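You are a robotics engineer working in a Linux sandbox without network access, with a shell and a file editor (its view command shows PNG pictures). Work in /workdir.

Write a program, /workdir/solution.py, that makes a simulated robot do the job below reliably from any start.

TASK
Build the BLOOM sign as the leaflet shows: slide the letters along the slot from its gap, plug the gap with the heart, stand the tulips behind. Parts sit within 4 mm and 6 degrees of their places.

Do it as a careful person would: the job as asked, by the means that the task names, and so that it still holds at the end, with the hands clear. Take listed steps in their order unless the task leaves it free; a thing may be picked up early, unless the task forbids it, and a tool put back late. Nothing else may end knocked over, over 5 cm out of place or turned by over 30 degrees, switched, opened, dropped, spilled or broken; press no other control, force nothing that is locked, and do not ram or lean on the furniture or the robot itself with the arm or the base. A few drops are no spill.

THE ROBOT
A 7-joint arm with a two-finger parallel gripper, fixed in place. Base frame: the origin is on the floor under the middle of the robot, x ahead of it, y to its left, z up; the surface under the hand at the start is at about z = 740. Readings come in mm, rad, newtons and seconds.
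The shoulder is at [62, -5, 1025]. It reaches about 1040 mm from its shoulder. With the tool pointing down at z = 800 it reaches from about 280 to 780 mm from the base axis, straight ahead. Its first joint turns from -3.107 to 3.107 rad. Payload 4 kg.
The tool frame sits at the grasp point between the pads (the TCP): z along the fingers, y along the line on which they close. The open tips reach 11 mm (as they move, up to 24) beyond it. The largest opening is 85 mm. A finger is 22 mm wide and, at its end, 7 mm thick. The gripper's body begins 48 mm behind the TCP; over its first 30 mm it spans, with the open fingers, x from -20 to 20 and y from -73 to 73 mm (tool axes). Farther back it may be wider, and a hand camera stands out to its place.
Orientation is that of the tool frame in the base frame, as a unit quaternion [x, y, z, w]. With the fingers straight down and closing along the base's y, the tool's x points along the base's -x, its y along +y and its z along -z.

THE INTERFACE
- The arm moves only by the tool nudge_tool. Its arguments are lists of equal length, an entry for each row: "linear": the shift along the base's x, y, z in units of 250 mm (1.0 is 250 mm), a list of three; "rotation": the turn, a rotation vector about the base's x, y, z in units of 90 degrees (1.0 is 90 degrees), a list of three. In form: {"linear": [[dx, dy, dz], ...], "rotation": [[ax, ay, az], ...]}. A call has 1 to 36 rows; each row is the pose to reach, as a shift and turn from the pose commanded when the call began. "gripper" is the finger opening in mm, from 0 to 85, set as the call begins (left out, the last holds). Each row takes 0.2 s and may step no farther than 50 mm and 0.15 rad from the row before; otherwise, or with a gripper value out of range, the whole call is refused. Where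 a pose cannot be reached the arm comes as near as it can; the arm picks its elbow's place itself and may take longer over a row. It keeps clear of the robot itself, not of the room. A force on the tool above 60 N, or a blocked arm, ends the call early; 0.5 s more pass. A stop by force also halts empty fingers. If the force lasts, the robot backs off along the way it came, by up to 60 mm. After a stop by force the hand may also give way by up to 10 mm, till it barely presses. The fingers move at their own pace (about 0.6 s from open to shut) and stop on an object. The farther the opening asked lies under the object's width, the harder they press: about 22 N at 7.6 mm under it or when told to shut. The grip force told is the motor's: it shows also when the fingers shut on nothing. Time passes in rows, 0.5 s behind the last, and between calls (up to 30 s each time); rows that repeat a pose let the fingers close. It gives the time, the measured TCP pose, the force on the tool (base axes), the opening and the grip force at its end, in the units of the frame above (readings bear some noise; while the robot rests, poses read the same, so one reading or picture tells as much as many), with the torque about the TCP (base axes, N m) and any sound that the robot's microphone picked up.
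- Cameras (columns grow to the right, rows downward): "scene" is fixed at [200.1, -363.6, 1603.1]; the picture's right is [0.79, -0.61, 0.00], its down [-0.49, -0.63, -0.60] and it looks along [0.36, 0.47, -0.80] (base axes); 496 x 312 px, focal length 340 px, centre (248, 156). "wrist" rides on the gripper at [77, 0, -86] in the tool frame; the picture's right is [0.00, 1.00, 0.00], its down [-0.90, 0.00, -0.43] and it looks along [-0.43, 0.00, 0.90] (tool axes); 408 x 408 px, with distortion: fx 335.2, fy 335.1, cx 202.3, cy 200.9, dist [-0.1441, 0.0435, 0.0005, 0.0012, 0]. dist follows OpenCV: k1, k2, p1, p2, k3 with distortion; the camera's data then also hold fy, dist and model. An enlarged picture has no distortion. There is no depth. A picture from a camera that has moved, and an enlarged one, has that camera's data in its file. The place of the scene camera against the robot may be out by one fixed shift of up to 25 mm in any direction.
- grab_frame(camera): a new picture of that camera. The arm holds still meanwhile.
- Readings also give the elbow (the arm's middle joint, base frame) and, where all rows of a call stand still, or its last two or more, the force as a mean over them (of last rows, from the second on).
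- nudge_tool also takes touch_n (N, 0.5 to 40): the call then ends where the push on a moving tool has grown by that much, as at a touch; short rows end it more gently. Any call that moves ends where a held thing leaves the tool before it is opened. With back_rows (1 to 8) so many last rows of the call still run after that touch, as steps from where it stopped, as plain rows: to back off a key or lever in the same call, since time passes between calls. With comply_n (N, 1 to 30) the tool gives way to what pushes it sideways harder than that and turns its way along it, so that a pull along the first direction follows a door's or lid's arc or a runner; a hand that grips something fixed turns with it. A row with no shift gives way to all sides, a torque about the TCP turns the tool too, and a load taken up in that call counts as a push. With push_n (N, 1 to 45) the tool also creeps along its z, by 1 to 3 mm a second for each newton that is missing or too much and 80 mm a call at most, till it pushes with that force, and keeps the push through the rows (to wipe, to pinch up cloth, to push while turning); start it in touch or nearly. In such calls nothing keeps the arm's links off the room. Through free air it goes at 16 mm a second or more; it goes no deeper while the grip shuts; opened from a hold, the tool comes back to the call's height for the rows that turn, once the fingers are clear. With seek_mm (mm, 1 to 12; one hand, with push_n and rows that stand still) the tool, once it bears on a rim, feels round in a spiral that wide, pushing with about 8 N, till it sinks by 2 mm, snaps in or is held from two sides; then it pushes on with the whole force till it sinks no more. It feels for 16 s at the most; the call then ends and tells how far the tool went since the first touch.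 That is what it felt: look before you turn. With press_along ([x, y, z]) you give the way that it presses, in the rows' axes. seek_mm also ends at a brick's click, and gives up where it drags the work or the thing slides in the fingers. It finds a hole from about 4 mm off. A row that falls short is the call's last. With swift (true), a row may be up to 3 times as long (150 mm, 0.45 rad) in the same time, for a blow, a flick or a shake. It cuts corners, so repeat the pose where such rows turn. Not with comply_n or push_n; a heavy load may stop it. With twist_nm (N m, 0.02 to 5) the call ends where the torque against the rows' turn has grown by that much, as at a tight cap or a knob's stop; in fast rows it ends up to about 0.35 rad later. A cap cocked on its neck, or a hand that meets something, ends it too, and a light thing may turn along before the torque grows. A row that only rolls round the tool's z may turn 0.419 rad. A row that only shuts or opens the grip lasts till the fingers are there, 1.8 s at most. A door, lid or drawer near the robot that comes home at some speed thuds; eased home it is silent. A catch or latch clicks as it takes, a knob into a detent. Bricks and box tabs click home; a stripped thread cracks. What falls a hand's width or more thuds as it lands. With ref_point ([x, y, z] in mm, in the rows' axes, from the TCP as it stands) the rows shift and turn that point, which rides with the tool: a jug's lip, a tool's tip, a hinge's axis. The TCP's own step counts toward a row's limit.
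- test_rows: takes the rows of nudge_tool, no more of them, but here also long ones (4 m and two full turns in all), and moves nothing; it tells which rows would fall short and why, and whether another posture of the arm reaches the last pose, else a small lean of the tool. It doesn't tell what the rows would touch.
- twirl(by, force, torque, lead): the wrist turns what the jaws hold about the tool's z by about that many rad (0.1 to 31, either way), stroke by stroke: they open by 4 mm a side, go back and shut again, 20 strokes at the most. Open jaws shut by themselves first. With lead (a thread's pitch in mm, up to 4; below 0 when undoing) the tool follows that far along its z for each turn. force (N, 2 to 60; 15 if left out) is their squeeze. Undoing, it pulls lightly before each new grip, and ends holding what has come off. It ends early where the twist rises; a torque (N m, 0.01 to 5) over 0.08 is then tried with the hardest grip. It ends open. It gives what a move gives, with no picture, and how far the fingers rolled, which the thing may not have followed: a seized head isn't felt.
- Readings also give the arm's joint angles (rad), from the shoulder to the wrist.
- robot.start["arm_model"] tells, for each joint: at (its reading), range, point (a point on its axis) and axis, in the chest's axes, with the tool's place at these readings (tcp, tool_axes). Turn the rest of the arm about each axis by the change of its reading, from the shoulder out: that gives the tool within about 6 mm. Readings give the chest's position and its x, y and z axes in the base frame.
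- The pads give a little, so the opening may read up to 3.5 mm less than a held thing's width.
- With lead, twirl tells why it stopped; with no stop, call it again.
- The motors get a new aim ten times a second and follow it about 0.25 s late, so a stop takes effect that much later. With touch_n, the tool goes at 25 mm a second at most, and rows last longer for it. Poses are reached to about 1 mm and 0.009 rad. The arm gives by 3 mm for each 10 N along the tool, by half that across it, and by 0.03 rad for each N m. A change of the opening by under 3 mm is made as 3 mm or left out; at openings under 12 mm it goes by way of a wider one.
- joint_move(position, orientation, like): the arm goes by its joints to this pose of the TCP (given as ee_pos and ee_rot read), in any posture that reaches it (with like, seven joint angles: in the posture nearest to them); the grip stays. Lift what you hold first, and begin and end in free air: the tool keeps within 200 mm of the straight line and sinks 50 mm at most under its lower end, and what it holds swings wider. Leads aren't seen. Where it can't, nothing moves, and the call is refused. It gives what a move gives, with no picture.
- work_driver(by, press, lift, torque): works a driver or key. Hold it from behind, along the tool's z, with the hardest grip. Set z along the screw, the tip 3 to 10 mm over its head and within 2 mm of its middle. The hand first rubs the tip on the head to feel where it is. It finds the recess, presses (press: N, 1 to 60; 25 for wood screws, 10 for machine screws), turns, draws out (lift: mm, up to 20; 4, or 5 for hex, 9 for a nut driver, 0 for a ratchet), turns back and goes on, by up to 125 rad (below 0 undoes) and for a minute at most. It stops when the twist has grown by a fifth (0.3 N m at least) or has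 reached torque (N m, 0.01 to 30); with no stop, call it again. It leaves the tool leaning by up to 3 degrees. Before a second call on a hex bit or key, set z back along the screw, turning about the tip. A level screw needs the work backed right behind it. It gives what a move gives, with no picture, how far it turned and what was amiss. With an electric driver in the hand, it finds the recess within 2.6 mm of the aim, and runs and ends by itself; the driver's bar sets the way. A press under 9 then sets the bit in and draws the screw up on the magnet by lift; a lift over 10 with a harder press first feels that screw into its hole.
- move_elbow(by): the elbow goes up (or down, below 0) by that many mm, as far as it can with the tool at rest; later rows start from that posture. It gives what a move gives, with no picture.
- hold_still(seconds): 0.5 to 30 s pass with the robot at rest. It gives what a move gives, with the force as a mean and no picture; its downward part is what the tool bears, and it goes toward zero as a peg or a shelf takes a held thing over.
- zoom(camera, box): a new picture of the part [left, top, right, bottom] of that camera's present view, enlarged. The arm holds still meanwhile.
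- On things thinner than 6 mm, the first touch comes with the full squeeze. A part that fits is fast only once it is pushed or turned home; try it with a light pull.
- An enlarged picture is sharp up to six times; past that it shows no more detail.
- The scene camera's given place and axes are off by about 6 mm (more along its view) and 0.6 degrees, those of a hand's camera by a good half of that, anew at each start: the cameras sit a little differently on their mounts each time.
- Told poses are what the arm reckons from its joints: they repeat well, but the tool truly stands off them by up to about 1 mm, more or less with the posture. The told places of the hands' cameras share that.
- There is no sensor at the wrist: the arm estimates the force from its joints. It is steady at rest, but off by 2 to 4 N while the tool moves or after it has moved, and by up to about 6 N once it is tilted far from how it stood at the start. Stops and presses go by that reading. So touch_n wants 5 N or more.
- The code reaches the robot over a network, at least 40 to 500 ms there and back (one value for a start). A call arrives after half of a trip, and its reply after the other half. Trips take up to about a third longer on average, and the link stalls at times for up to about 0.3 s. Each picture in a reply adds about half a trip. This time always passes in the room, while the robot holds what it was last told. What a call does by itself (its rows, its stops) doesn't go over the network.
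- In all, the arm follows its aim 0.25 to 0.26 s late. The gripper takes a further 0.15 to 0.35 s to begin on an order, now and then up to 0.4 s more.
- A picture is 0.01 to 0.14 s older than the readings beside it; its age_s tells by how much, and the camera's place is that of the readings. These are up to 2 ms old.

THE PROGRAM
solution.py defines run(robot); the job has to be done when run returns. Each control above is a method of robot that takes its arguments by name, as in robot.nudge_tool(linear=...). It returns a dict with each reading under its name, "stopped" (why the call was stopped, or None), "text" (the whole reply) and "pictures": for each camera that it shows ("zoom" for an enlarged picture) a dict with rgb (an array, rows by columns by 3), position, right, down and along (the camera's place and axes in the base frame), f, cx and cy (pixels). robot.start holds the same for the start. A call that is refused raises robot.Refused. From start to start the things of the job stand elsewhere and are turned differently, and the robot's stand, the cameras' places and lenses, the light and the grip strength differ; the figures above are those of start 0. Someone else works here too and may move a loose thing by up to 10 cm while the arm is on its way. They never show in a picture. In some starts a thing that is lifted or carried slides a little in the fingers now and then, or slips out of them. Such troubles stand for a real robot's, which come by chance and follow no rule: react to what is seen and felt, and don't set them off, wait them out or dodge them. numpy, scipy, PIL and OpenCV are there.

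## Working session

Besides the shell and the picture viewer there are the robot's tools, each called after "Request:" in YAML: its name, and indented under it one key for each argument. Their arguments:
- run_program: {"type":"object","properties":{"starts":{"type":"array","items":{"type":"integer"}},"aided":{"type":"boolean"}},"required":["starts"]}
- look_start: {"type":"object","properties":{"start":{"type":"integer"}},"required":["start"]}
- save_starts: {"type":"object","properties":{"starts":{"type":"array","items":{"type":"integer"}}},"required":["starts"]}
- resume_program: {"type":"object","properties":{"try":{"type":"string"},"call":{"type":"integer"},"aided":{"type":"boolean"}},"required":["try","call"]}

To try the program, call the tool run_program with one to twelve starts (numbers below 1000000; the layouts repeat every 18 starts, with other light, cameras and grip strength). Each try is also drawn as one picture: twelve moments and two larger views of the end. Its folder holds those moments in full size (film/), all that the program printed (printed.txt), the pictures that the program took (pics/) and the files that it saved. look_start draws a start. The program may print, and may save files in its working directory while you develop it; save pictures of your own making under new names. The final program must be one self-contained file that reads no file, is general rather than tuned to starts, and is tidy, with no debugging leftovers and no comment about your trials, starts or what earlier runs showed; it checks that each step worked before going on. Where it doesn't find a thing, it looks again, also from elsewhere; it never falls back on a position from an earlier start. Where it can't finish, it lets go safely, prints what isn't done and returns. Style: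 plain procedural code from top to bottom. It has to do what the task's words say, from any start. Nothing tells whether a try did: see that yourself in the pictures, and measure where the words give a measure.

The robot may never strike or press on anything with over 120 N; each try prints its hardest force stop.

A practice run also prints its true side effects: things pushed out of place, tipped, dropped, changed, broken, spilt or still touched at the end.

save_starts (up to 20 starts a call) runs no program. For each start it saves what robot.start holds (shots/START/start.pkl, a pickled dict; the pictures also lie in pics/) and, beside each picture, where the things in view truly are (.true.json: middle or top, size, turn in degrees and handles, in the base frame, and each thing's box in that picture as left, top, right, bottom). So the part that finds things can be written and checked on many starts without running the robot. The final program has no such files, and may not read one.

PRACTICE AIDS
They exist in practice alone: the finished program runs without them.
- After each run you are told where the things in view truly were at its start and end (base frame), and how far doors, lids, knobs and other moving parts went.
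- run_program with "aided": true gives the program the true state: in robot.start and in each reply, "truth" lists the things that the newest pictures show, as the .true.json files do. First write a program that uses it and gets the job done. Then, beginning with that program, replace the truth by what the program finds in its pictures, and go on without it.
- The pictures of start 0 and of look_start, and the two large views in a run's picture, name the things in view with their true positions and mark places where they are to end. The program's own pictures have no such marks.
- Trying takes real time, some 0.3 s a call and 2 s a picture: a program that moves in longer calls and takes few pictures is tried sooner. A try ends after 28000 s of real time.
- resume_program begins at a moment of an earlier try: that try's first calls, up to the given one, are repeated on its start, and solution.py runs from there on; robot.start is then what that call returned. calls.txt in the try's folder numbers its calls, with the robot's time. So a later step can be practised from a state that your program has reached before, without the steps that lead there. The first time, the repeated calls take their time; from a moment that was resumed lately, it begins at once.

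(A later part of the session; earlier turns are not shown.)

View /workdir/v/a.png

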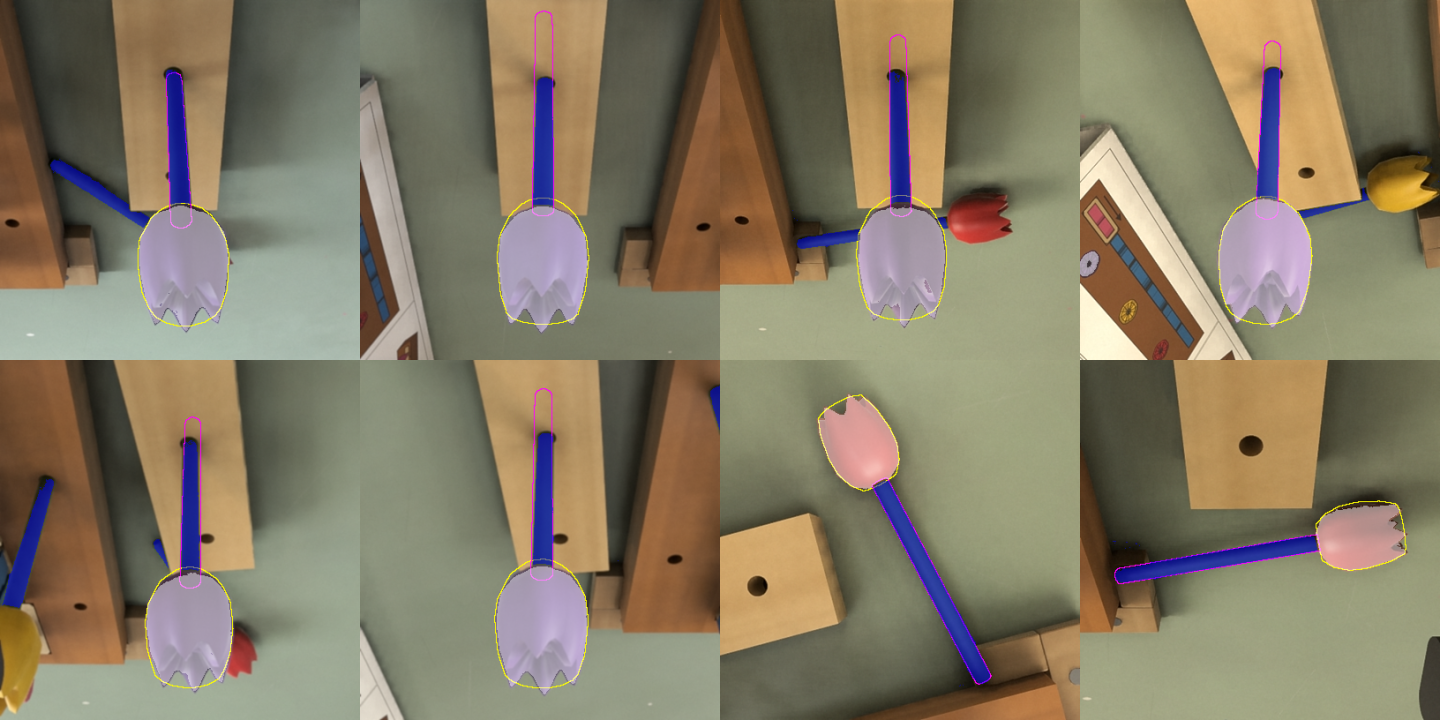

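```bash
cd /workdir && wc -l src/*.py && cat src/10_head.py src/15_shapes.py src/20_arm.py
```

```text
  127 src/10_head.py
  108 src/15_shapes.py
  229 src/20_arm.py
  132 src/30_cam.py
  184 src/40_fit.py
  297 src/50_survey.py
  175 src/60_plan.py
  278 src/70_act.py
  102 src/80_run.py
 1632 total
"""Builds the BLOOM sign: letters along the slot, the heart in the gap, the tulips behind.

Lengths are in mm and poses are 4x4 matrices in the base frame. The plinth's frame lies in the
middle of its top, with x to the reader's right and y to the back.
"""
from types import SimpleNamespace

import cv2
import numpy as np
from scipy import ndimage
from scipy.optimize import least_squares, linear_sum_assignment, minimize
from scipy.spatial.transform import Rotation

# What the leaflet shows, from left to right.
WORD = ["B", "L", "O", "O", "M"]
TULIPS = ["red", "yellow", "purple"]

# The furniture.
TABLE_GUESS = 740.0
TABLE_RGB = np.array([147.0, 159.0, 144.0])
PLINTH_SIZE = (372.0, 90.0, 30.0)
CLEAT_SIZE, CLEAT_X = (60.0, 131.0, 12.0), 176.5
RACK_SIZE = (200.0, 50.0, 30.0)
LEAFLET_SIZE, LEAFLET_LEAN = (430.0, 4.0, 300.0), 26.0
HOLES = np.array([[-112.0, 24.0, 0.0], [0.0, 24.0, 0.0], [112.0, 24.0, 0.0]])
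HOLE_RADIUS, HOLE_DEPTH = 4.25, 22.0
SLOT_Y, SLOT_END, SLOT_DEPTH, GAP_X, PITCH = -18.0, -172.0, 18.0, 140.0, 56.0

# Colours: hue, how far it may be off, least and most saturation.
COLOURS = {"blue": (210, 20, 0.3, 1), "pink": (343, 17, 0.27, 1), "red": (2, 11, 0.38, 1),
           "yellow": (52, 12, 0.46, 1), "purple": (266, 22, 0.27, 1), "green": (108, 30, 0.26, 1),
           "orange": (26, 9, 0.35, 1), "pale": (44, 20, 0.14, 0.47), "table": (130, 60, 0.055, 0.24)}
HIGHLIGHTS = {"yellow": (68, 20, 0.16, 1), "pink": (325, 25, 0.13, 1)}
SHARP_FIT, GOOD_FIT, POOR_FIT = 0.87, 0.6, 0.35
ROUNDS = 8

# The arm and the hand.
UPPER_ARM, FOREARM, WRIST_TO_TCP = 421.0, 314.5, 310.0
FINGERTIP, HOVER, REGRIP_COST = 11.0, 80.0, 8.0
CAMERA_AT = np.array([77.0, 0.0, -86.0])
CAMERA_ALONG = np.array([-0.43, 0.0, 0.903])
# Arcs to take pictures from: the camera's radius, the tool's lean, the bearings from the plinth's.
SURVEY = [(450, 33, (48, 24, 0, -24, -48)), (640, 35, (45, 27, 9, -9, -27, -45))]
SEARCH = [(690, 40, (52, 36, 18, 0, -18, -36, -52)), (440, 10, (48, 29, 10, -10, -29, -48))]
POINT_DOWN = np.diag([1.0, -1.0, -1.0])
UP = np.array([0.0, 0.0, 1.0])

world = SimpleNamespace()


class Setback(Exception):
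    """A step did not work; the job may go on after a new look."""


# ---------------------------------------------------------------- geometry

def pose(position=(0, 0, 0), axes=np.eye(3)):
    matrix = np.eye(4)
    matrix[:3, :3], matrix[:3, 3] = axes, position
    return matrix


def turn(axes, *degrees):
    return Rotation.from_euler(axes, degrees if len(axes) > 1 else degrees[0], degrees=True).as_matrix()


def spin(vector):
    return cv2.Rodrigues(np.array(vector, float))[0]


def spin_between(start, end):
    """The shortest rotation vector that takes one unit vector to another."""
    axis = np.cross(start, end)
    sine = np.linalg.norm(axis)
    return axis * np.arctan2(sine, np.dot(start, end)) / max(sine, 1e-9)


def apply(matrix, points):
    return np.asarray(points, float) @ matrix[:3, :3].T + matrix[:3, 3]


def shifted(matrix, shift):
    matrix = matrix.copy()
    matrix[..., :3, 3] += shift
    return matrix


def turned_about(point, axes):
    return pose(point, axes) @ pose(-np.asarray(point))


def unit(vector):
    return vector / np.linalg.norm(vector, axis=-1, keepdims=True)


def wrap(angle):
    return (angle + np.pi) % (2 * np.pi) - np.pi


def heading(vector):
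    return np.degrees(np.arctan2(vector[1], vector[0]))


def angle_between(first, second):
    return np.degrees(np.arccos(np.clip(np.dot(unit(first), unit(second)), -1, 1)))


def box(frame, centre, size):
    """An obstacle: its pose and its half sizes."""
    return frame @ pose(centre), np.array(size, float) / 2


def box_corners(obstacle):
    frame, half = obstacle
    return apply(frame, half * np.array([(x, y, z) for x in (-1, 1) for y in (-1, 1) for z in (-1, 1)]))


def distance_to(boxes, points):
    """How far each point is from the nearest of the boxes (below 0 inside)."""
    nearest = np.full(points.shape[:-1], np.inf)
    for frame, half in boxes:
        over = np.abs((points - frame[:3, 3]) @ frame[:3, :3]) - half
        outside = np.linalg.norm(np.maximum(over, 0), axis=-1)
        nearest = np.minimum(nearest, outside + np.minimum(over.max(-1), 0))
    return nearest


# ---------------------------------------------------------------- the things' shapes

def mirrored(half):
    return half + [(-x, z) for x, z in half[::-1] if x]


def oval(quarter, middle):
    half = [(x, middle - z) for x, z in quarter[::-1]] + [(x, middle + z) for x, z in quarter[1:]]
    return mirrored(half)


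# Outlines (x, z) from the middle of the foot's underside, each followed by its holes.
OUTLINES = {
    "B": [[(-26, 20), (-26, 33.6), (-22.7, 33.6), (-22.7, 70.4), (-26, 70.4), (-26, 84), (12, 83.8), (17.7, 81.2),
           (22.1, 77), (24.8, 70), (23.9, 61.2), (20.8, 56.4), (13.1, 52.1), (18.9, 50.3), (23.4, 46.4),
           (26, 39), (25.1, 30.1), (22.1, 25.3), (15.8, 21.5), (8, 20)],
          [(-2.8, 57.1), (2.5, 57.5), (4.9, 61), (4.9, 66.5), (2.5, 70), (-2.8, 70.4)],
          [(-2.8, 33.6), (3, 34), (5.4, 37.5), (5.4, 43.7), (3, 47.2), (-2.8, 47.6)]],
    "L": [[(-26, 20), (-26, 33.5), (-21.9, 33.5), (-21.9, 70.4), (-26, 70.4), (-26, 84), (9.5, 84), (9.5, 70.4),
           (1.7, 70.4), (1.7, 33.5), (9.1, 33.5), (9.1, 41.5), (26, 41.5), (26, 20)]],
    "O": [oval([(26, 0), (25.2, 9), (23, 18.7), (17.8, 26), (9.3, 31), (0, 32)], 51),
          oval([(4.5, 0), (4, 14), (0, 17.8)], 51)],
    "M": [[(-26, 20), (-26, 33.5), (-23.6, 33.5), (-23.6, 70.4), (-26, 70.4), (-26, 84), (-4.4, 84), (0.4, 58.9),
           (5.1, 84), (26, 84), (26, 70.4), (23.6, 70.4), (23.6, 33.5), (26, 33.5), (26, 20), (8.1, 20),
           (8.1, 33.5), (10.3, 33.5), (10.3, 61), (2.8, 21), (-4.7, 21), (-12.2, 59), (-12.3, 33.5),
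           (-10.4, 33.5), (-10.4, 20)]],
    "heart": [mirrored([(0, 18), (8, 18), (8, 25.9), (19.4, 35.3), (24, 41.3), (26, 49), (23.9, 56.2), (18.1, 60.8),
                        (10.6, 61.5), (4, 58.2), (0, 50.9)])]}
THICKNESS = 14.0
TULIP_LENGTH, HEAD_AT, HEAD_RADIUS, STEM_RADIUS = 144.0, 124.0, 16.0, 4.0
HEAD_PROFILE = [(9, 104), (13, 109), (15.5, 116), (16, 124), (14.5, 135), (12, 142)]


def solids(*clouds):
    """A layer of one colour made of convex solids, each given by its points."""
    ends = np.cumsum([len(cloud) for cloud in clouds])
    return SimpleNamespace(points=np.vstack(clouds), faces=[],
                           solids=[np.arange(end - len(cloud), end) for cloud, end in zip(clouds, ends)])


def cut_out(rings):
    """A layer of one colour cut from a board: its two faces and the strips of its edge."""
    flat = np.vstack(rings)
    count, outer = len(flat), np.arange(len(rings[0]))
    face = np.split(np.arange(count), np.cumsum([len(ring) for ring in rings])[:-1])
    return SimpleNamespace(points=np.vstack([np.insert(flat, 1, y, axis=1) for y in (-THICKNESS / 2, THICKNESS / 2)]),
                           faces=[face, [ring + count for ring in face]],
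                           solids=[np.array([i, j, j + count, i + count]) for i, j in zip(outer, np.roll(outer, 1))])


def lathed(profile):
    angles = np.radians(np.arange(0, 360, 22.5))
    return np.array([(radius * np.cos(a), radius * np.sin(a), z) for radius, z in profile for a in angles])


def make_shape(kind, layers, boxes, balls=(), rests=()):
    """`layers` has the main colour first; `rests` are the ways in which the thing can lie on a table."""
    colour = next(iter(layers))
    points = layers[colour].points
    return SimpleNamespace(kind=kind, colour=colour, layers=layers, boxes=boxes, balls=np.array(balls, float),
                           rests=rests, middle=(points.min(0) + points.max(0)) / 2,
                           points=np.vstack([layer.points for layer in layers.values()]))


def block_shape(kind):
    """A letter or the heart on its foot."""
    if kind == "heart":
        colour, length, top, slope, foot = "pink", 62, 61.5, 6.6, [((0, 0, 9), (62, 24, 18))]
    else:
        colour, length, top, slope = "blue", 56, 84, 3.7
        foot = [((0, 0, 3.75), (56, 24, 7.5)), ((0, 0, 14), (56, THICKNESS, 14))]
    layers = {colour: cut_out(OUTLINES[kind]), "pale": solids(*[box_corners(box(np.eye(4), *b)) for b in foot])}
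    balls = [(x, 0, z, 12) for x in np.linspace(11 - length / 2, length / 2 - 11, 3)
             for z in np.linspace(12, top - 10, 4)]
    rests = [np.eye(3), turn("x", 90 + slope), turn("x", -90 - slope), turn("y", 90), turn("y", -90), turn("x", 180)]
    shape = make_shape(kind, layers, foot + [((0, 0, top / 2), (52, THICKNESS, top))], balls, rests)
    shape.length, shape.top = length, top
    return shape


def tulip_shape(colour):
    """A tulip, from the tip of its stem up."""
    layers = {colour: solids(lathed(HEAD_PROFILE)), "green": solids(lathed([(3.5, 0), (4, 0.5), (4, 104)]))}
    boxes = [((0, 0, 52), (7.5, 7.5, 104)), ((0, 0, HEAD_AT), (29, 29, 40))]
    balls = [(0, 0, z, STEM_RADIUS) for z in range(4, 104, 8)] + [(0, 0, z, 15.5) for z in (119, 129)]
    return make_shape("tulip", layers, boxes, balls, [turn("y", -84.3)])


def only(shape, colour=None):
    """The shape with one of its colours alone, by default the main one."""
    return SimpleNamespace(**vars(shape) | {"layers": {colour or shape.colour: shape.layers[colour or shape.colour]}})


def slab_shape(size):
    """A block of pale wood, from the middle of its top."""
    block = (0, 0, -size[2] / 2), size
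    return make_shape("slab", {"pale": solids(box_corners(box(np.eye(4), *block)))}, [block])


SHAPES = {kind: block_shape(kind) for kind in OUTLINES} | {colour: tulip_shape(colour) for colour in TULIPS}
RACK = slab_shape(RACK_SIZE)

# Where the parts belong, in the plinth's frame.
GAP = pose((GAP_X, SLOT_Y, -SLOT_DEPTH))
HOMES = [(name, pose((SLOT_END + PITCH * (i + 0.5), SLOT_Y, -SLOT_DEPTH))) for i, name in enumerate(WORD)]
HOMES += [("heart", GAP)] + [(name, pose(hole - HOLE_DEPTH * UP)) for name, hole in zip(TULIPS, HOLES)]


# ---------------------------------------------------------------- the arm

def tool_pose():
    return pose(world.reading["ee_pos"], Rotation.from_quat(world.reading["ee_rot"]).as_matrix())


def tool_axes(side, pitch=0.0):
    """Fingers down, the camera toward the heading `side`, the fingers leaning that way by `pitch`."""
    return turn("ZY", side, -pitch) @ POINT_DOWN


def bearing(point):
    return heading(point - world.shoulder)


def on_table(azimuth, radius, height=0.0):
    return np.append(world.shoulder[:2] + radius * turn("z", azimuth)[:2, 0], world.table + height)


def in_plinth(frame):
    return np.linalg.inv(world.plinth) @ frame


def posture(tools):
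    """With the elbow up: the wrist's distance from the shoulder, its bend and its roll."""
    wrist = tools[..., :3, 3] - WRIST_TO_TCP * tools[..., :3, 2] - world.shoulder
    x, y, z = np.moveaxis(wrist, -1, 0)
    stretch, out = np.linalg.norm(wrist, axis=-1), np.hypot(x, y)
    cosine = (stretch ** 2 + FOREARM ** 2 - UPPER_ARM ** 2) / (2 * stretch * FOREARM)
    slope = np.arctan2(z, out) - np.arccos(np.clip(cosine, -1, 1))
    forearm = np.stack([x / out * np.cos(slope), y / out * np.cos(slope), np.sin(slope)], -1)
    x, y, z = np.moveaxis(np.einsum("...i,...ij->...j", forearm, tools[..., :3, :3]), -1, 0)
    return stretch, np.arccos(np.clip(z, -1, 1)), np.arctan2(y, x)


def reachable(tools):
    stretch, bend, roll = posture(tools)
    return (stretch > 290) & (stretch < 718) & (bend > 0.35) & (bend < 1.92) & (np.abs(roll) < 2.85)


def finger_advance(opening):
    """How far the fingertips stand out beyond where they are when fully open."""
    return np.sqrt(57.5 ** 2 - (opening / 2 - 5.5) ** 2) - 44


def hand_balls(opening):
    """The hand as balls (x, y, z, radius) in the tool frame."""
    y, ahead = opening / 2, finger_advance(opening)
    balls = [(x, y + 3.6, z + ahead, 3.8) for x in (-8, 0, 8) for z in (8, 0, -8, -16, -23)]
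    balls += [(x, y + 8, ahead - 28, 9) for x in (-11, 11)]
    balls += [(x, y / 2 + 10, ahead / 2 - 52, 9) for x in (-11, 11)]
    balls += [(x, (y + 25) * (1 - f) + 60 * f, (ahead - 40) * (1 - f) + (1.5 * ahead - 87) * f, 9)
              for x in (-6, 6) for f in (0, 0.33, 0.66, 1)]
    balls += [(x, -y, z, radius) for x, y, z, radius in balls]
    balls += [(0, y, -72, 24) for y in (-22, 0, 22)] + [(0, 0, z, 42) for z in (-108, -130)]
    balls += [(0, 0, z, 48) for z in range(-160, -320, -30)]
    balls += [(82, 0, -98, 22), (55, 0, -112, 13)] + [(60, y, -150, 24) for y in (-32, 0, 32)]
    balls += [(-48, y, z, 19) for y in (-7, 7) for z in (-90, -112)]
    return np.array(balls, float)


def things(ignore=None):
    """The furniture and the loose parts as boxes."""
    boxes = list(world.furniture)
    for part in world.parts:
        if part is not ignore and part is not world.held and part.pose is not None:
            boxes += [box(part.pose, *piece) for piece in part.shape.boxes]
    return boxes


def obstacles():
    return things() + [box(np.eye(4), (0, 0, world.table - 50), (4000, 4000, 100))]


def ball_centres(tools, balls):
    tools = np.asarray(tools)
    return balls[:, :3] @ tools[:, :3, :3].transpose(0, 2, 1) + tools[:, None, :3, 3]


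def clearance(tools, balls, boxes):
    """For each tool pose, the least distance between the balls and the boxes."""
    return (distance_to(boxes, ball_centres(tools, balls)) - balls[:, 3]).min(1)


def load_balls():
    """What the hand holds as balls in the tool frame."""
    if world.held is None:
        return np.zeros((0, 4))
    balls = world.held.shape.balls
    return np.column_stack([apply(world.in_hand, balls[:, :3]), balls[:, 3]])


def load_reach():
    """How far under the TCP the load would hang if it swung down between the pads."""
    balls = load_balls()
    return (np.linalg.norm(balls[:, :3], axis=1) + balls[:, 3]).max(initial=0)


def follow(poses, **options):
    """Sends poses as rows. Returns whether the arm got to the last one without being stopped."""
    base = tool_pose()
    poses = [row for start, goal in zip([base] + poses, poses) for row in straight(start, goal, 49.0, 0.147)]
    for first in range(0, len(poses), 36):
        rows = poses[first:first + 36]
        turns = [Rotation.from_matrix(row[:3, :3] @ base[:3, :3].T).as_rotvec() for row in rows]
        world.reading = world.robot.nudge_tool(
            linear=[((row[:3, 3] - base[:3, 3]) / 250).tolist() for row in rows],
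            rotation=[(vector / (np.pi / 2)).tolist() for vector in turns], **options)
        base = rows[-1]
        if world.reading["stopped"] or "out of reach" in world.reading["text"]:
            return False
    return True


def straight(start, goal, step, angle=0.12):
    shift = goal[:3, 3] - start[:3, 3]
    vector = Rotation.from_matrix(goal[:3, :3] @ start[:3, :3].T).as_rotvec()
    count = int(max(np.linalg.norm(shift) / step, np.linalg.norm(vector) / angle)) + 1
    return [pose(start[:3, 3] + shift * f, spin(vector * f) @ start[:3, :3])
            for f in np.arange(1, count + 1) / count]


def move(goal, step=40.0, **options):
    return follow(straight(tool_pose(), goal, step), **options)


def move_by(shift, step=40.0, **options):
    return move(shifted(tool_pose(), np.array(shift, float)), step, **options)


def set_fingers(opening):
    follow([tool_pose()], gripper=float(min(opening, 85)))
    return world.reading["gripper_width"]


def to_polar(tool, roll_near):
    """A pose as the wrist's bearing and radius, the TCP's height, the tool's lean (2) and its roll."""
    wrist = tool[:3, 3] - WRIST_TO_TCP * tool[:3, 2] - world.shoulder
    azimuth = np.arctan2(wrist[1], wrist[0])
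    axes = spin(-azimuth * UP) @ tool[:3, :3]
    lean = spin_between(-UP, axes[:, 2])
    roll = np.radians(heading(spin(-lean) @ axes[:, 0]))
    return np.array([azimuth, np.hypot(wrist[0], wrist[1]), tool[2, 3], lean[0], lean[1],
                     roll_near + wrap(roll - roll_near)])


def from_polar(polar):
    azimuth, radius, height, lean_x, lean_y, roll = polar
    axes = spin(azimuth * UP) @ spin([lean_x, lean_y, 0]) @ spin(roll * UP) @ POINT_DOWN
    position = world.shoulder + radius * np.array([np.cos(azimuth), np.sin(azimuth), 0]) + WRIST_TO_TCP * axes[:, 2]
    return pose((position[0], position[1], height), axes)


def within_reach(polar):
    """The same pose, drawn in or pushed out as far as the arm needs it."""
    rise = polar[2] + WRIST_TO_TCP * np.cos(np.hypot(polar[3], polar[4])) - world.shoulder[2]
    radius = np.clip(polar[1], np.sqrt(max(280 ** 2 - rise ** 2, 0)), np.sqrt(max(720 ** 2 - rise ** 2, 0)))
    return np.r_[polar[0], radius, polar[2:]]


def swing(*corners):
    """Rows through polar poses."""
    rows = []
    for start, end in zip(corners, corners[1:]):
        change = end - start
        angle = abs(change[0]) + np.hypot(change[3], change[4])
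        length = abs(change[0]) * max(start[1], end[1]) + np.hypot(change[1], change[2]) + WRIST_TO_TCP * angle
        count = int(max(length / 46, (angle + abs(change[5])) / 0.14)) + 1
        rows += [from_polar(within_reach(start + change * i / count)) for i in range(1, count + 1)]
    return rows


def halfway(start, end, aside):
    """The polar pose between two others, so many mm to the side of the direct way."""
    middle = (start + end) / 2
    way = unit((end - start)[:2] * (middle[1], 1) + 1e-6)
    return middle + np.r_[-aside * way[1] / middle[1], aside * way[0], 0, 0, 0, 0]


def over_the_table(polar):
    return abs(in_plinth(from_polar(polar))[1, 3]) < 170


def travel(goal, opening=None, margin=22.0):
    """Goes to a pose in free air, as low as the things on the table allow. A load rather goes round them."""
    width = min(max(world.reading["gripper_width"], opening or 0), 85)
    balls, boxes = np.vstack([hand_balls(width), load_balls()]), obstacles()
    plumb_line = np.outer(np.linspace(0, -load_reach(), 6), UP)

    def room(tools):
        return np.minimum(clearance(tools, balls, boxes),
                          distance_to(boxes, np.array(tools)[:, None, :3, 3] + plumb_line).min(1) - 6)

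    start = to_polar(tool_pose(), world.reading["joint angles"][6])
    end = to_polar(goal, posture(goal)[2])
    at_start, at_end = np.minimum(room([tool_pose(), goal]) - 3, margin)
    routes = [[(swing(start, end), margin)]]
    for height in np.arange(min(start[2], end[2]), world.table + 400, 25):
        first, last = (np.r_[polar[:2], max(polar[2], height), polar[3:]] for polar in (start, end))
        detours = [[halfway(first, last, aside)] for aside in (60, -60, 120, -120) if world.held]
        routes += [[(swing(start, first), at_start), (swing(first, *via, last), margin), (swing(last, end), at_end)]
                   for via in [[]] + [via for via in detours if over_the_table(via[0])]]
    most, path = -np.inf, None
    for legs in routes:
        spare = min(room(rows).min() - needed for rows, needed in legs)
        if spare > min(most + 0.5, 0):
            most, path = spare, [row for rows, _ in legs for row in rows + rows[-1:] * (len(rows) > 1)]
        if spare > 0:
            break
    if room(path).min() < min(at_start, at_end, 4):
        raise Setback("no free way for the arm")
    arrived = follow(path, **({} if opening is None else {"gripper": float(opening)}))
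    if world.held:
        check_hold()
    if not arrived or np.linalg.norm(tool_pose()[:3, 3] - goal[:3, 3]) > 8:
        raise Setback("the arm did not get where it was sent")


def raise_elbow():
    """Brings the arm to its plain posture, by a move in the joints if the shoulder has turned over."""
    if world.reading["joint angles"][1] < -0.2 or abs(world.reading["joint angles"][0]) > 2.6:
        move_by((world.table + 330 - tool_pose()[2, 3]) * UP)
        azimuth = bearing(tool_pose()[:3, 3])
        world.reading = world.robot.joint_move(
            position=on_table(azimuth, 480, 330).tolist(), like=[np.radians(azimuth), 0.3, 0, 1.5, 0, 1.3, 0],
            orientation=Rotation.from_matrix(tool_axes(azimuth)).as_quat().tolist())
    world.reading = world.robot.move_elbow(by=300)
```

```bash
cd /workdir && cat src/30_cam.py src/40_fit.py
```

```text
# ---------------------------------------------------------------- pictures

def make_view(picture, on_wrist=True):
    """A picture with its camera; `free` marks the pixels that the fingers do not hide."""
    focal = np.array([picture["f"], picture.get("fy", picture["f"])])
    told = pose(picture["position"], np.column_stack([picture["right"], picture["down"], picture["along"]]))
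    view = SimpleNamespace(rgb=picture["rgb"], told=told, focal=focal, on_wrist=on_wrist, masks={},
                           centre=np.array([picture["cx"], picture["cy"]]) - 0.5, dist=picture.get("dist"),
                           free=np.ones(picture["rgb"].shape[:2], np.uint8), range=None)
    view.taken = np.zeros_like(view.free)
    mount_camera(view, world.camera_fix)
    if on_wrist:
        view.tool = tool_pose()
        balls = hand_balls(min(world.reading["gripper_width"], 85))
        balls = balls[balls[:, 2] > -75]
        pixels, depths = project(view, apply(view.tool, balls[:, :3]))
        for pixel, depth, radius in zip(pixels, depths, balls[:, 3]):
            cv2.circle(view.free, tuple(int(v) for v in pixel), int((radius + 1.5) * focal[0] / depth), 0, -1)
    return view


def mount_camera(view, fix):
    view.camera = view.told @ fix if view.on_wrist else view.told
    view.eye = view.camera[:3, 3]


def project(view, points):
    """Pixels and depths of points."""
    local = (points - view.eye) @ view.camera[:3, :3]
    depth = local[..., 2]
    flat = np.clip(local[..., :2] / np.maximum(depth, 5)[..., None], -3, 3)
    if view.dist is not None:
        k1, k2, p1, p2 = view.dist[:4]
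        squared = (flat ** 2).sum(-1, keepdims=True)
        flat = flat * (1 + k1 * squared + k2 * squared ** 2 + 2 * (flat @ [[p2], [p1]])) + squared * [p2, p1]
    return flat * view.focal + view.centre, depth


def sample(view, image, points):
    """The image's values where a 2-D array of points shows, and whether it shows there."""
    pixels, depth = project(view, points)
    pixels = pixels.astype(np.float32)
    shown = (cv2.remap(view.free, pixels, None, cv2.INTER_NEAREST) > 0) & (depth > 5)
    return cv2.remap(image, pixels, None, cv2.INTER_LINEAR), shown


def look():
    return make_view(world.robot.grab_frame(camera="wrist")["pictures"]["wrist"])


def look_closely(points, border=12):
    """An enlarged picture of the part of the present view that holds the points."""
    wide = world.overview[0]
    pixels = project(wide, apply(wide.tool @ np.linalg.inv(tool_pose()), points))[0]
    size = min(wide.free.shape)
    half = int(np.clip(np.ptp(pixels, axis=0).max() / 2 + border, size / 10, size / 2))
    u, v = np.clip((pixels.min(0) + pixels.max(0)) / 2, half, size - half).astype(int).tolist()
    reply = world.robot.zoom(camera="wrist", box=[u - half, v - half, u + half, v + half])
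    return make_view(reply["pictures"]["zoom"])


def viewpoint(target, side, pitch, distance):
    """The tool pose that has the target in the middle of the wrist picture."""
    axes = tool_axes(side, pitch)
    return pose(target - axes @ (CAMERA_AT + distance * CAMERA_ALONG), axes)


def balance_light(views):
    """Sets the colour gains by the table, which fills most of the middle of these pictures."""
    middles = [view.rgb[np.ix_(*[np.arange(size // 4, size * 3 // 4) for size in view.free.shape])] for view in views]
    world.gains = TABLE_RGB / np.median(np.vstack([middle.reshape(-1, 3) for middle in middles]), axis=0)


def colour_mask(view, colour):
    """1 where the picture has this colour, or a washed-out highlight within a patch of it."""
    if colour not in view.masks:
        balanced = (view.rgb * world.gains / 255).astype(np.float32)
        hue, saturation, value = cv2.split(cv2.cvtColor(balanced, cv2.COLOR_RGB2HSV))

        def within(middle, spread, least, most):
            return (np.abs((hue - middle + 180) % 360 - 180) <= spread) & (saturation >= least) & (saturation <= most)

        mask = within(*COLOURS[colour]) & (value > 0.07)
        if colour in HIGHLIGHTS:
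            patches = ndimage.label(mask | within(*HIGHLIGHTS[colour]) & (view.rgb[..., 0] > 190))[0]
            share = np.bincount(patches.ravel(), mask.ravel()) / np.bincount(patches.ravel())
            mask |= share[patches] > 0.4
        view.masks[colour] = mask.astype(np.float32)
    return view.masks[colour]


def level_grid(low, high, height, cell):
    x, y = np.meshgrid(np.arange(low[0], high[0], cell), np.arange(low[1], high[1], cell))
    return np.stack([x, y, np.full_like(x, height)], -1)


def agreement(views, colour, points):
    """For each point, the share of the views that show the colour there, and how many show the point."""
    hits, seen = np.zeros(points.shape[:-1], np.float32), np.zeros(points.shape[:-1], np.float32)
    for view in views:
        values, shown = sample(view, colour_mask(view, colour) * (1 - view.taken), points)
        hits += values * shown
        seen += shown
    return hits / np.maximum(seen, 1), seen


def find_slab(views, colour, size, allowed, cell=4.0):
    """Finds a block of this colour and size on the table. Returns the pose of its top, or None."""
    points = level_grid(world.shoulder - 1000, world.shoulder + 1000, world.table + size[2], cell)
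    share, ground = agreement(views, colour, points)[0] * allowed(points), agreement(views, "table", points)[0]
    reach = int(size[0] / 2 / cell) + 20
    x, y = np.meshgrid(*[np.arange(-reach, reach + 1) * cell] * 2)
    best = 0.3, None
    for yaw in np.radians(np.arange(0, 180, 3)):
        outside = np.maximum(np.abs(x * np.cos(yaw) + y * np.sin(yaw)) - size[0] / 2,
                             np.abs(y * np.cos(yaw) - x * np.sin(yaw)) - size[1] / 2)
        top, rim, around = [(inside / inside.sum()).astype(np.float32)
                            for inside in (outside < 0, np.abs(outside - 12) < 12, np.abs(outside - 45) < 20)]
        match = cv2.filter2D(share, -1, top - rim) * np.minimum(cv2.filter2D(ground, -1, around) / 0.7, 1)
        if match.max() > best[0]:
            best = match.max(), pose(points.reshape(-1, 3)[match.argmax()], spin(yaw * UP))
    slab = best[1]
    if slab is not None and slab[:3, 1] @ (slab[:3, 3] - world.shoulder) < 0:
        slab = slab @ pose(axes=turn("z", 180))
    return slab


def in_work_area(points):
    radius = np.linalg.norm(points[..., :2] - world.shoulder[:2], axis=-1)
    return (radius > 220) & (radius < 915)


# ---------------------------------------------------------------- fitting shapes to pictures

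def silhouette(view, layer, frame):
    """The window of the picture that a layer covers and its mask there, or None."""
    pixels, depth = project(view, apply(frame, layer.points))
    low = np.maximum(pixels.min(0), 0).astype(int)
    high = np.minimum(pixels.max(0) + 2, view.free.shape[::-1]).astype(int)
    if depth.min() < 20 or (high <= low).any():
        return None
    canvas = np.zeros((high - low)[::-1], np.uint8)
    pixels = ((pixels - low) * 16).astype(np.int32)
    for solid in layer.solids:
        cv2.fillConvexPoly(canvas, cv2.convexHull(pixels[solid]), 1, shift=4)
    for face in layer.faces:
        cv2.fillPoly(canvas, [pixels[ring] for ring in face], 1, shift=4)
    return np.s_[low[1]:high[1], low[0]:high[0]], canvas


def evidence(view, colour, main):
    """1 where the picture has the colour, -1 where not, 0 where the main colour or a known thing may hide it."""
    if (colour, main) not in view.masks:
        mask = colour_mask(view, colour)
        votes = (2 * mask - 1) * view.free * (1 - view.taken)
        if colour != main:
            votes *= 1 - colour_mask(view, main) * (1 - mask)
        view.masks[colour, main] = cv2.GaussianBlur(votes, None, 1.0)
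    return view.masks[colour, main]


def take(views, shape, frame):
    """Marks a thing's pixels as explained, so that no other thing is fitted to them."""
    for view in views:
        drawn = silhouette(view, shape.layers[shape.colour], frame)
        if drawn:
            canvas = np.zeros_like(view.taken)
            canvas[drawn[0]] = drawn[1]
            view.taken |= cv2.dilate(canvas, np.ones((3, 3))) & (colour_mask(view, shape.colour) > 0)
            view.masks = {key: mask for key, mask in view.masks.items() if key in COLOURS}


def support(views, shape, frame, colour):
    """The evidence under one layer's silhouettes and their visible area, both in square mm."""
    total = area = 0.0
    middle = apply(frame, shape.middle)
    for view in views:
        drawn = silhouette(view, shape.layers[colour], frame)
        if drawn:
            window, canvas = drawn
            scale = (view.range or np.linalg.norm(middle - view.eye)) ** 2 / view.focal[0] ** 2
            total += scale * float((evidence(view, colour, shape.colour)[window] * canvas).sum())
            area += scale * np.count_nonzero(view.free[window] & canvas)
    return total, area


def score(views, shape, frame):
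    return sum(support(views, shape, frame, colour)[0] * (0.5 if colour == "pale" else 1) for colour in shape.layers)


def quality(views, shape, frame, colour=None):
    """From -1 to 1: how well the pictures bear out the thing at this pose."""
    total, area = support(views, shape, frame, colour or shape.colour)
    return total / max(area, 300)


def filled(views, shape, frame, share=0.78):
    """Whether the thing's colour fills its silhouettes at this pose, whatever else of that colour is near."""
    coloured = area = 0
    for view in views:
        drawn = silhouette(view, shape.layers[shape.colour], frame)
        if drawn:
            inside = view.free[drawn[0]] & drawn[1]
            coloured += float((colour_mask(view, shape.colour)[drawn[0]] * inside).sum())
            area += np.count_nonzero(inside)
    return coloured > share * max(area, 100)


def showing(views, point):
    """The views that have the point well inside, each told how far away it is."""
    chosen = []
    for view in views:
        pixel, view.range = project(view, point)
        if view.range > 30 and (pixel > -10).all() and (pixel < np.array(view.free.shape[::-1]) + 10).all():
            chosen.append(view)
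    return chosen


# Ways to move a pose, each as a shift and a turn in the base frame.
SLIDING = np.eye(6)[[0, 1, 5]]
FREELY = np.eye(6)


def shifts_along(*axes):
    return np.column_stack([axes, np.zeros((len(axes), 3))])


def turns_about(*axes):
    return np.column_stack([np.zeros((len(axes), 3)), axes])


def refine(views, shape, frame, ways, step=4.0, precision=0.1, pivot=None):
    """Moves a pose in the given ways to where its silhouettes fit best. Returns the score and the pose."""
    pivot = apply(frame, shape.middle) if pivot is None else pivot
    lever = np.linalg.norm(shape.points - shape.middle, axis=1).max() * 0.6

    def moved(amounts):
        motion = amounts @ ways
        return shifted(turned_about(pivot, spin(motion[3:] / lever)) @ frame, motion[:3])

    simplex = step * (np.eye(len(ways) + 1, len(ways), -1) - 1 / (len(ways) + 1))
    result = minimize(lambda amounts: -score(views, shape, moved(amounts)), simplex[0], method="Nelder-Mead",
                      options={"initial_simplex": simplex, "xatol": precision, "fatol": 1e9, "maxfev": 70 * len(ways)})
    return -result.fun, moved(result.x)


def find_hole(view, centre):
    """The pixel of the middle of a round hole near this point of the plinth's top, or None."""
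    brightness = (view.rgb[..., 0].astype(np.float32) / 255) ** 2
    grid = level_grid(centre - 16, centre + 16, centre[2], 0.5)
    patch, shown = sample(view, brightness, grid)
    radius = np.hypot(*np.meshgrid(*[np.arange(-6.5, 7, 0.5)] * 2))
    match = cv2.matchTemplate(patch, (radius > HOLE_RADIUS).astype(np.float32), cv2.TM_CCOEFF_NORMED)
    row, column = np.array(np.unravel_index(match.argmax(), match.shape)) + 13
    red, green, _ = sample(view, view.rgb, grid[row - 4:row + 5, column - 4:column + 5])[0].mean((0, 1))
    if match.max() < 0.6 or green > red + 5 or not shown[row - 12:row + 13, column - 12:column + 13].all():
        return None
    angles, radii = np.radians(np.arange(0, 360, 7.5)), np.arange(1.5, 7.1, 0.1)
    spokes = np.column_stack([np.cos(angles), np.sin(angles), 0 * angles])
    rise = np.maximum(np.diff(sample(view, brightness, grid[row, column] + spokes[:, None] * radii[:, None])[0]), 0)
    edges = (rise ** 3 @ (radii[1:] - 0.05)) / ((rise ** 3).sum(1) + 1e-20)
    circle = least_squares(lambda c: spokes[:, :2] @ c[:2] + c[2] - edges, [0, 0, HOLE_RADIUS],
                           loss="cauchy", f_scale=0.15)
    if np.mean(np.abs(circle.fun) < 0.35) < 0.65 or abs(circle.x[2] - HOLE_RADIUS) > 0.7:
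        return None
    return project(view, grid[row, column] + np.append(circle.x[:2], 0))[0]


def sighted_holes(views):
    found = [(view, hole, find_hole(view, apply(world.plinth, hole))) for view in views for hole in HOLES]
    return [sighting for sighting in found if sighting[2] is not None]


def hole_errors(sightings, plinth):
    """By how many mm the holes of a plinth at this pose miss the sightings."""
    errors = []
    for view, hole, seen in sightings:
        pixel, depth = project(view, apply(plinth, hole))
        errors.extend((pixel - seen) * depth / view.focal)
    return np.array(errors)


def moved_plinth(x, y, along_ends, z=0.0):
    return world.plinth @ pose((x, y, z), spin(UP * along_ends / HOLES[-1, 0]))


def calibrate(views):
    """Works out the wrist camera's true mounting and the plinth's pose from the plinth's holes."""
    sightings = sighted_holes(views)
    if len(sightings) < 10:
        raise Setback("the plinth's holes are not seen")

    def errors(values):
        world.camera_fix = pose(values[4:7], spin(values[7:] / 300))
        for view in views:
            mount_camera(view, world.camera_fix)
        return np.r_[hole_errors(sightings, moved_plinth(*values[:4])), 0.05 * values[4:]]

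    result = least_squares(errors, np.zeros(10), loss="soft_l1", f_scale=0.3)
    if np.median(np.abs(errors(result.x))) > 0.6:
        raise Setback("the pictures of the plinth do not agree")
    world.plinth = moved_plinth(*result.x[:4])
    world.table = world.plinth[2, 3] - PLINTH_SIZE[2]


def update_plinth(views):
    """Follows the plinth within the play of its cleats. Returns how many holes were seen."""
    sightings = sighted_holes(views)
    if sightings:
        result = least_squares(lambda values: np.r_[hole_errors(sightings, moved_plinth(*values)),
                                                    values * (0.05, 0.05, 0.4)], np.zeros(3))
        if np.abs(result.x).max() < 5:
            world.plinth = moved_plinth(*result.x)
    return len(sightings)
```

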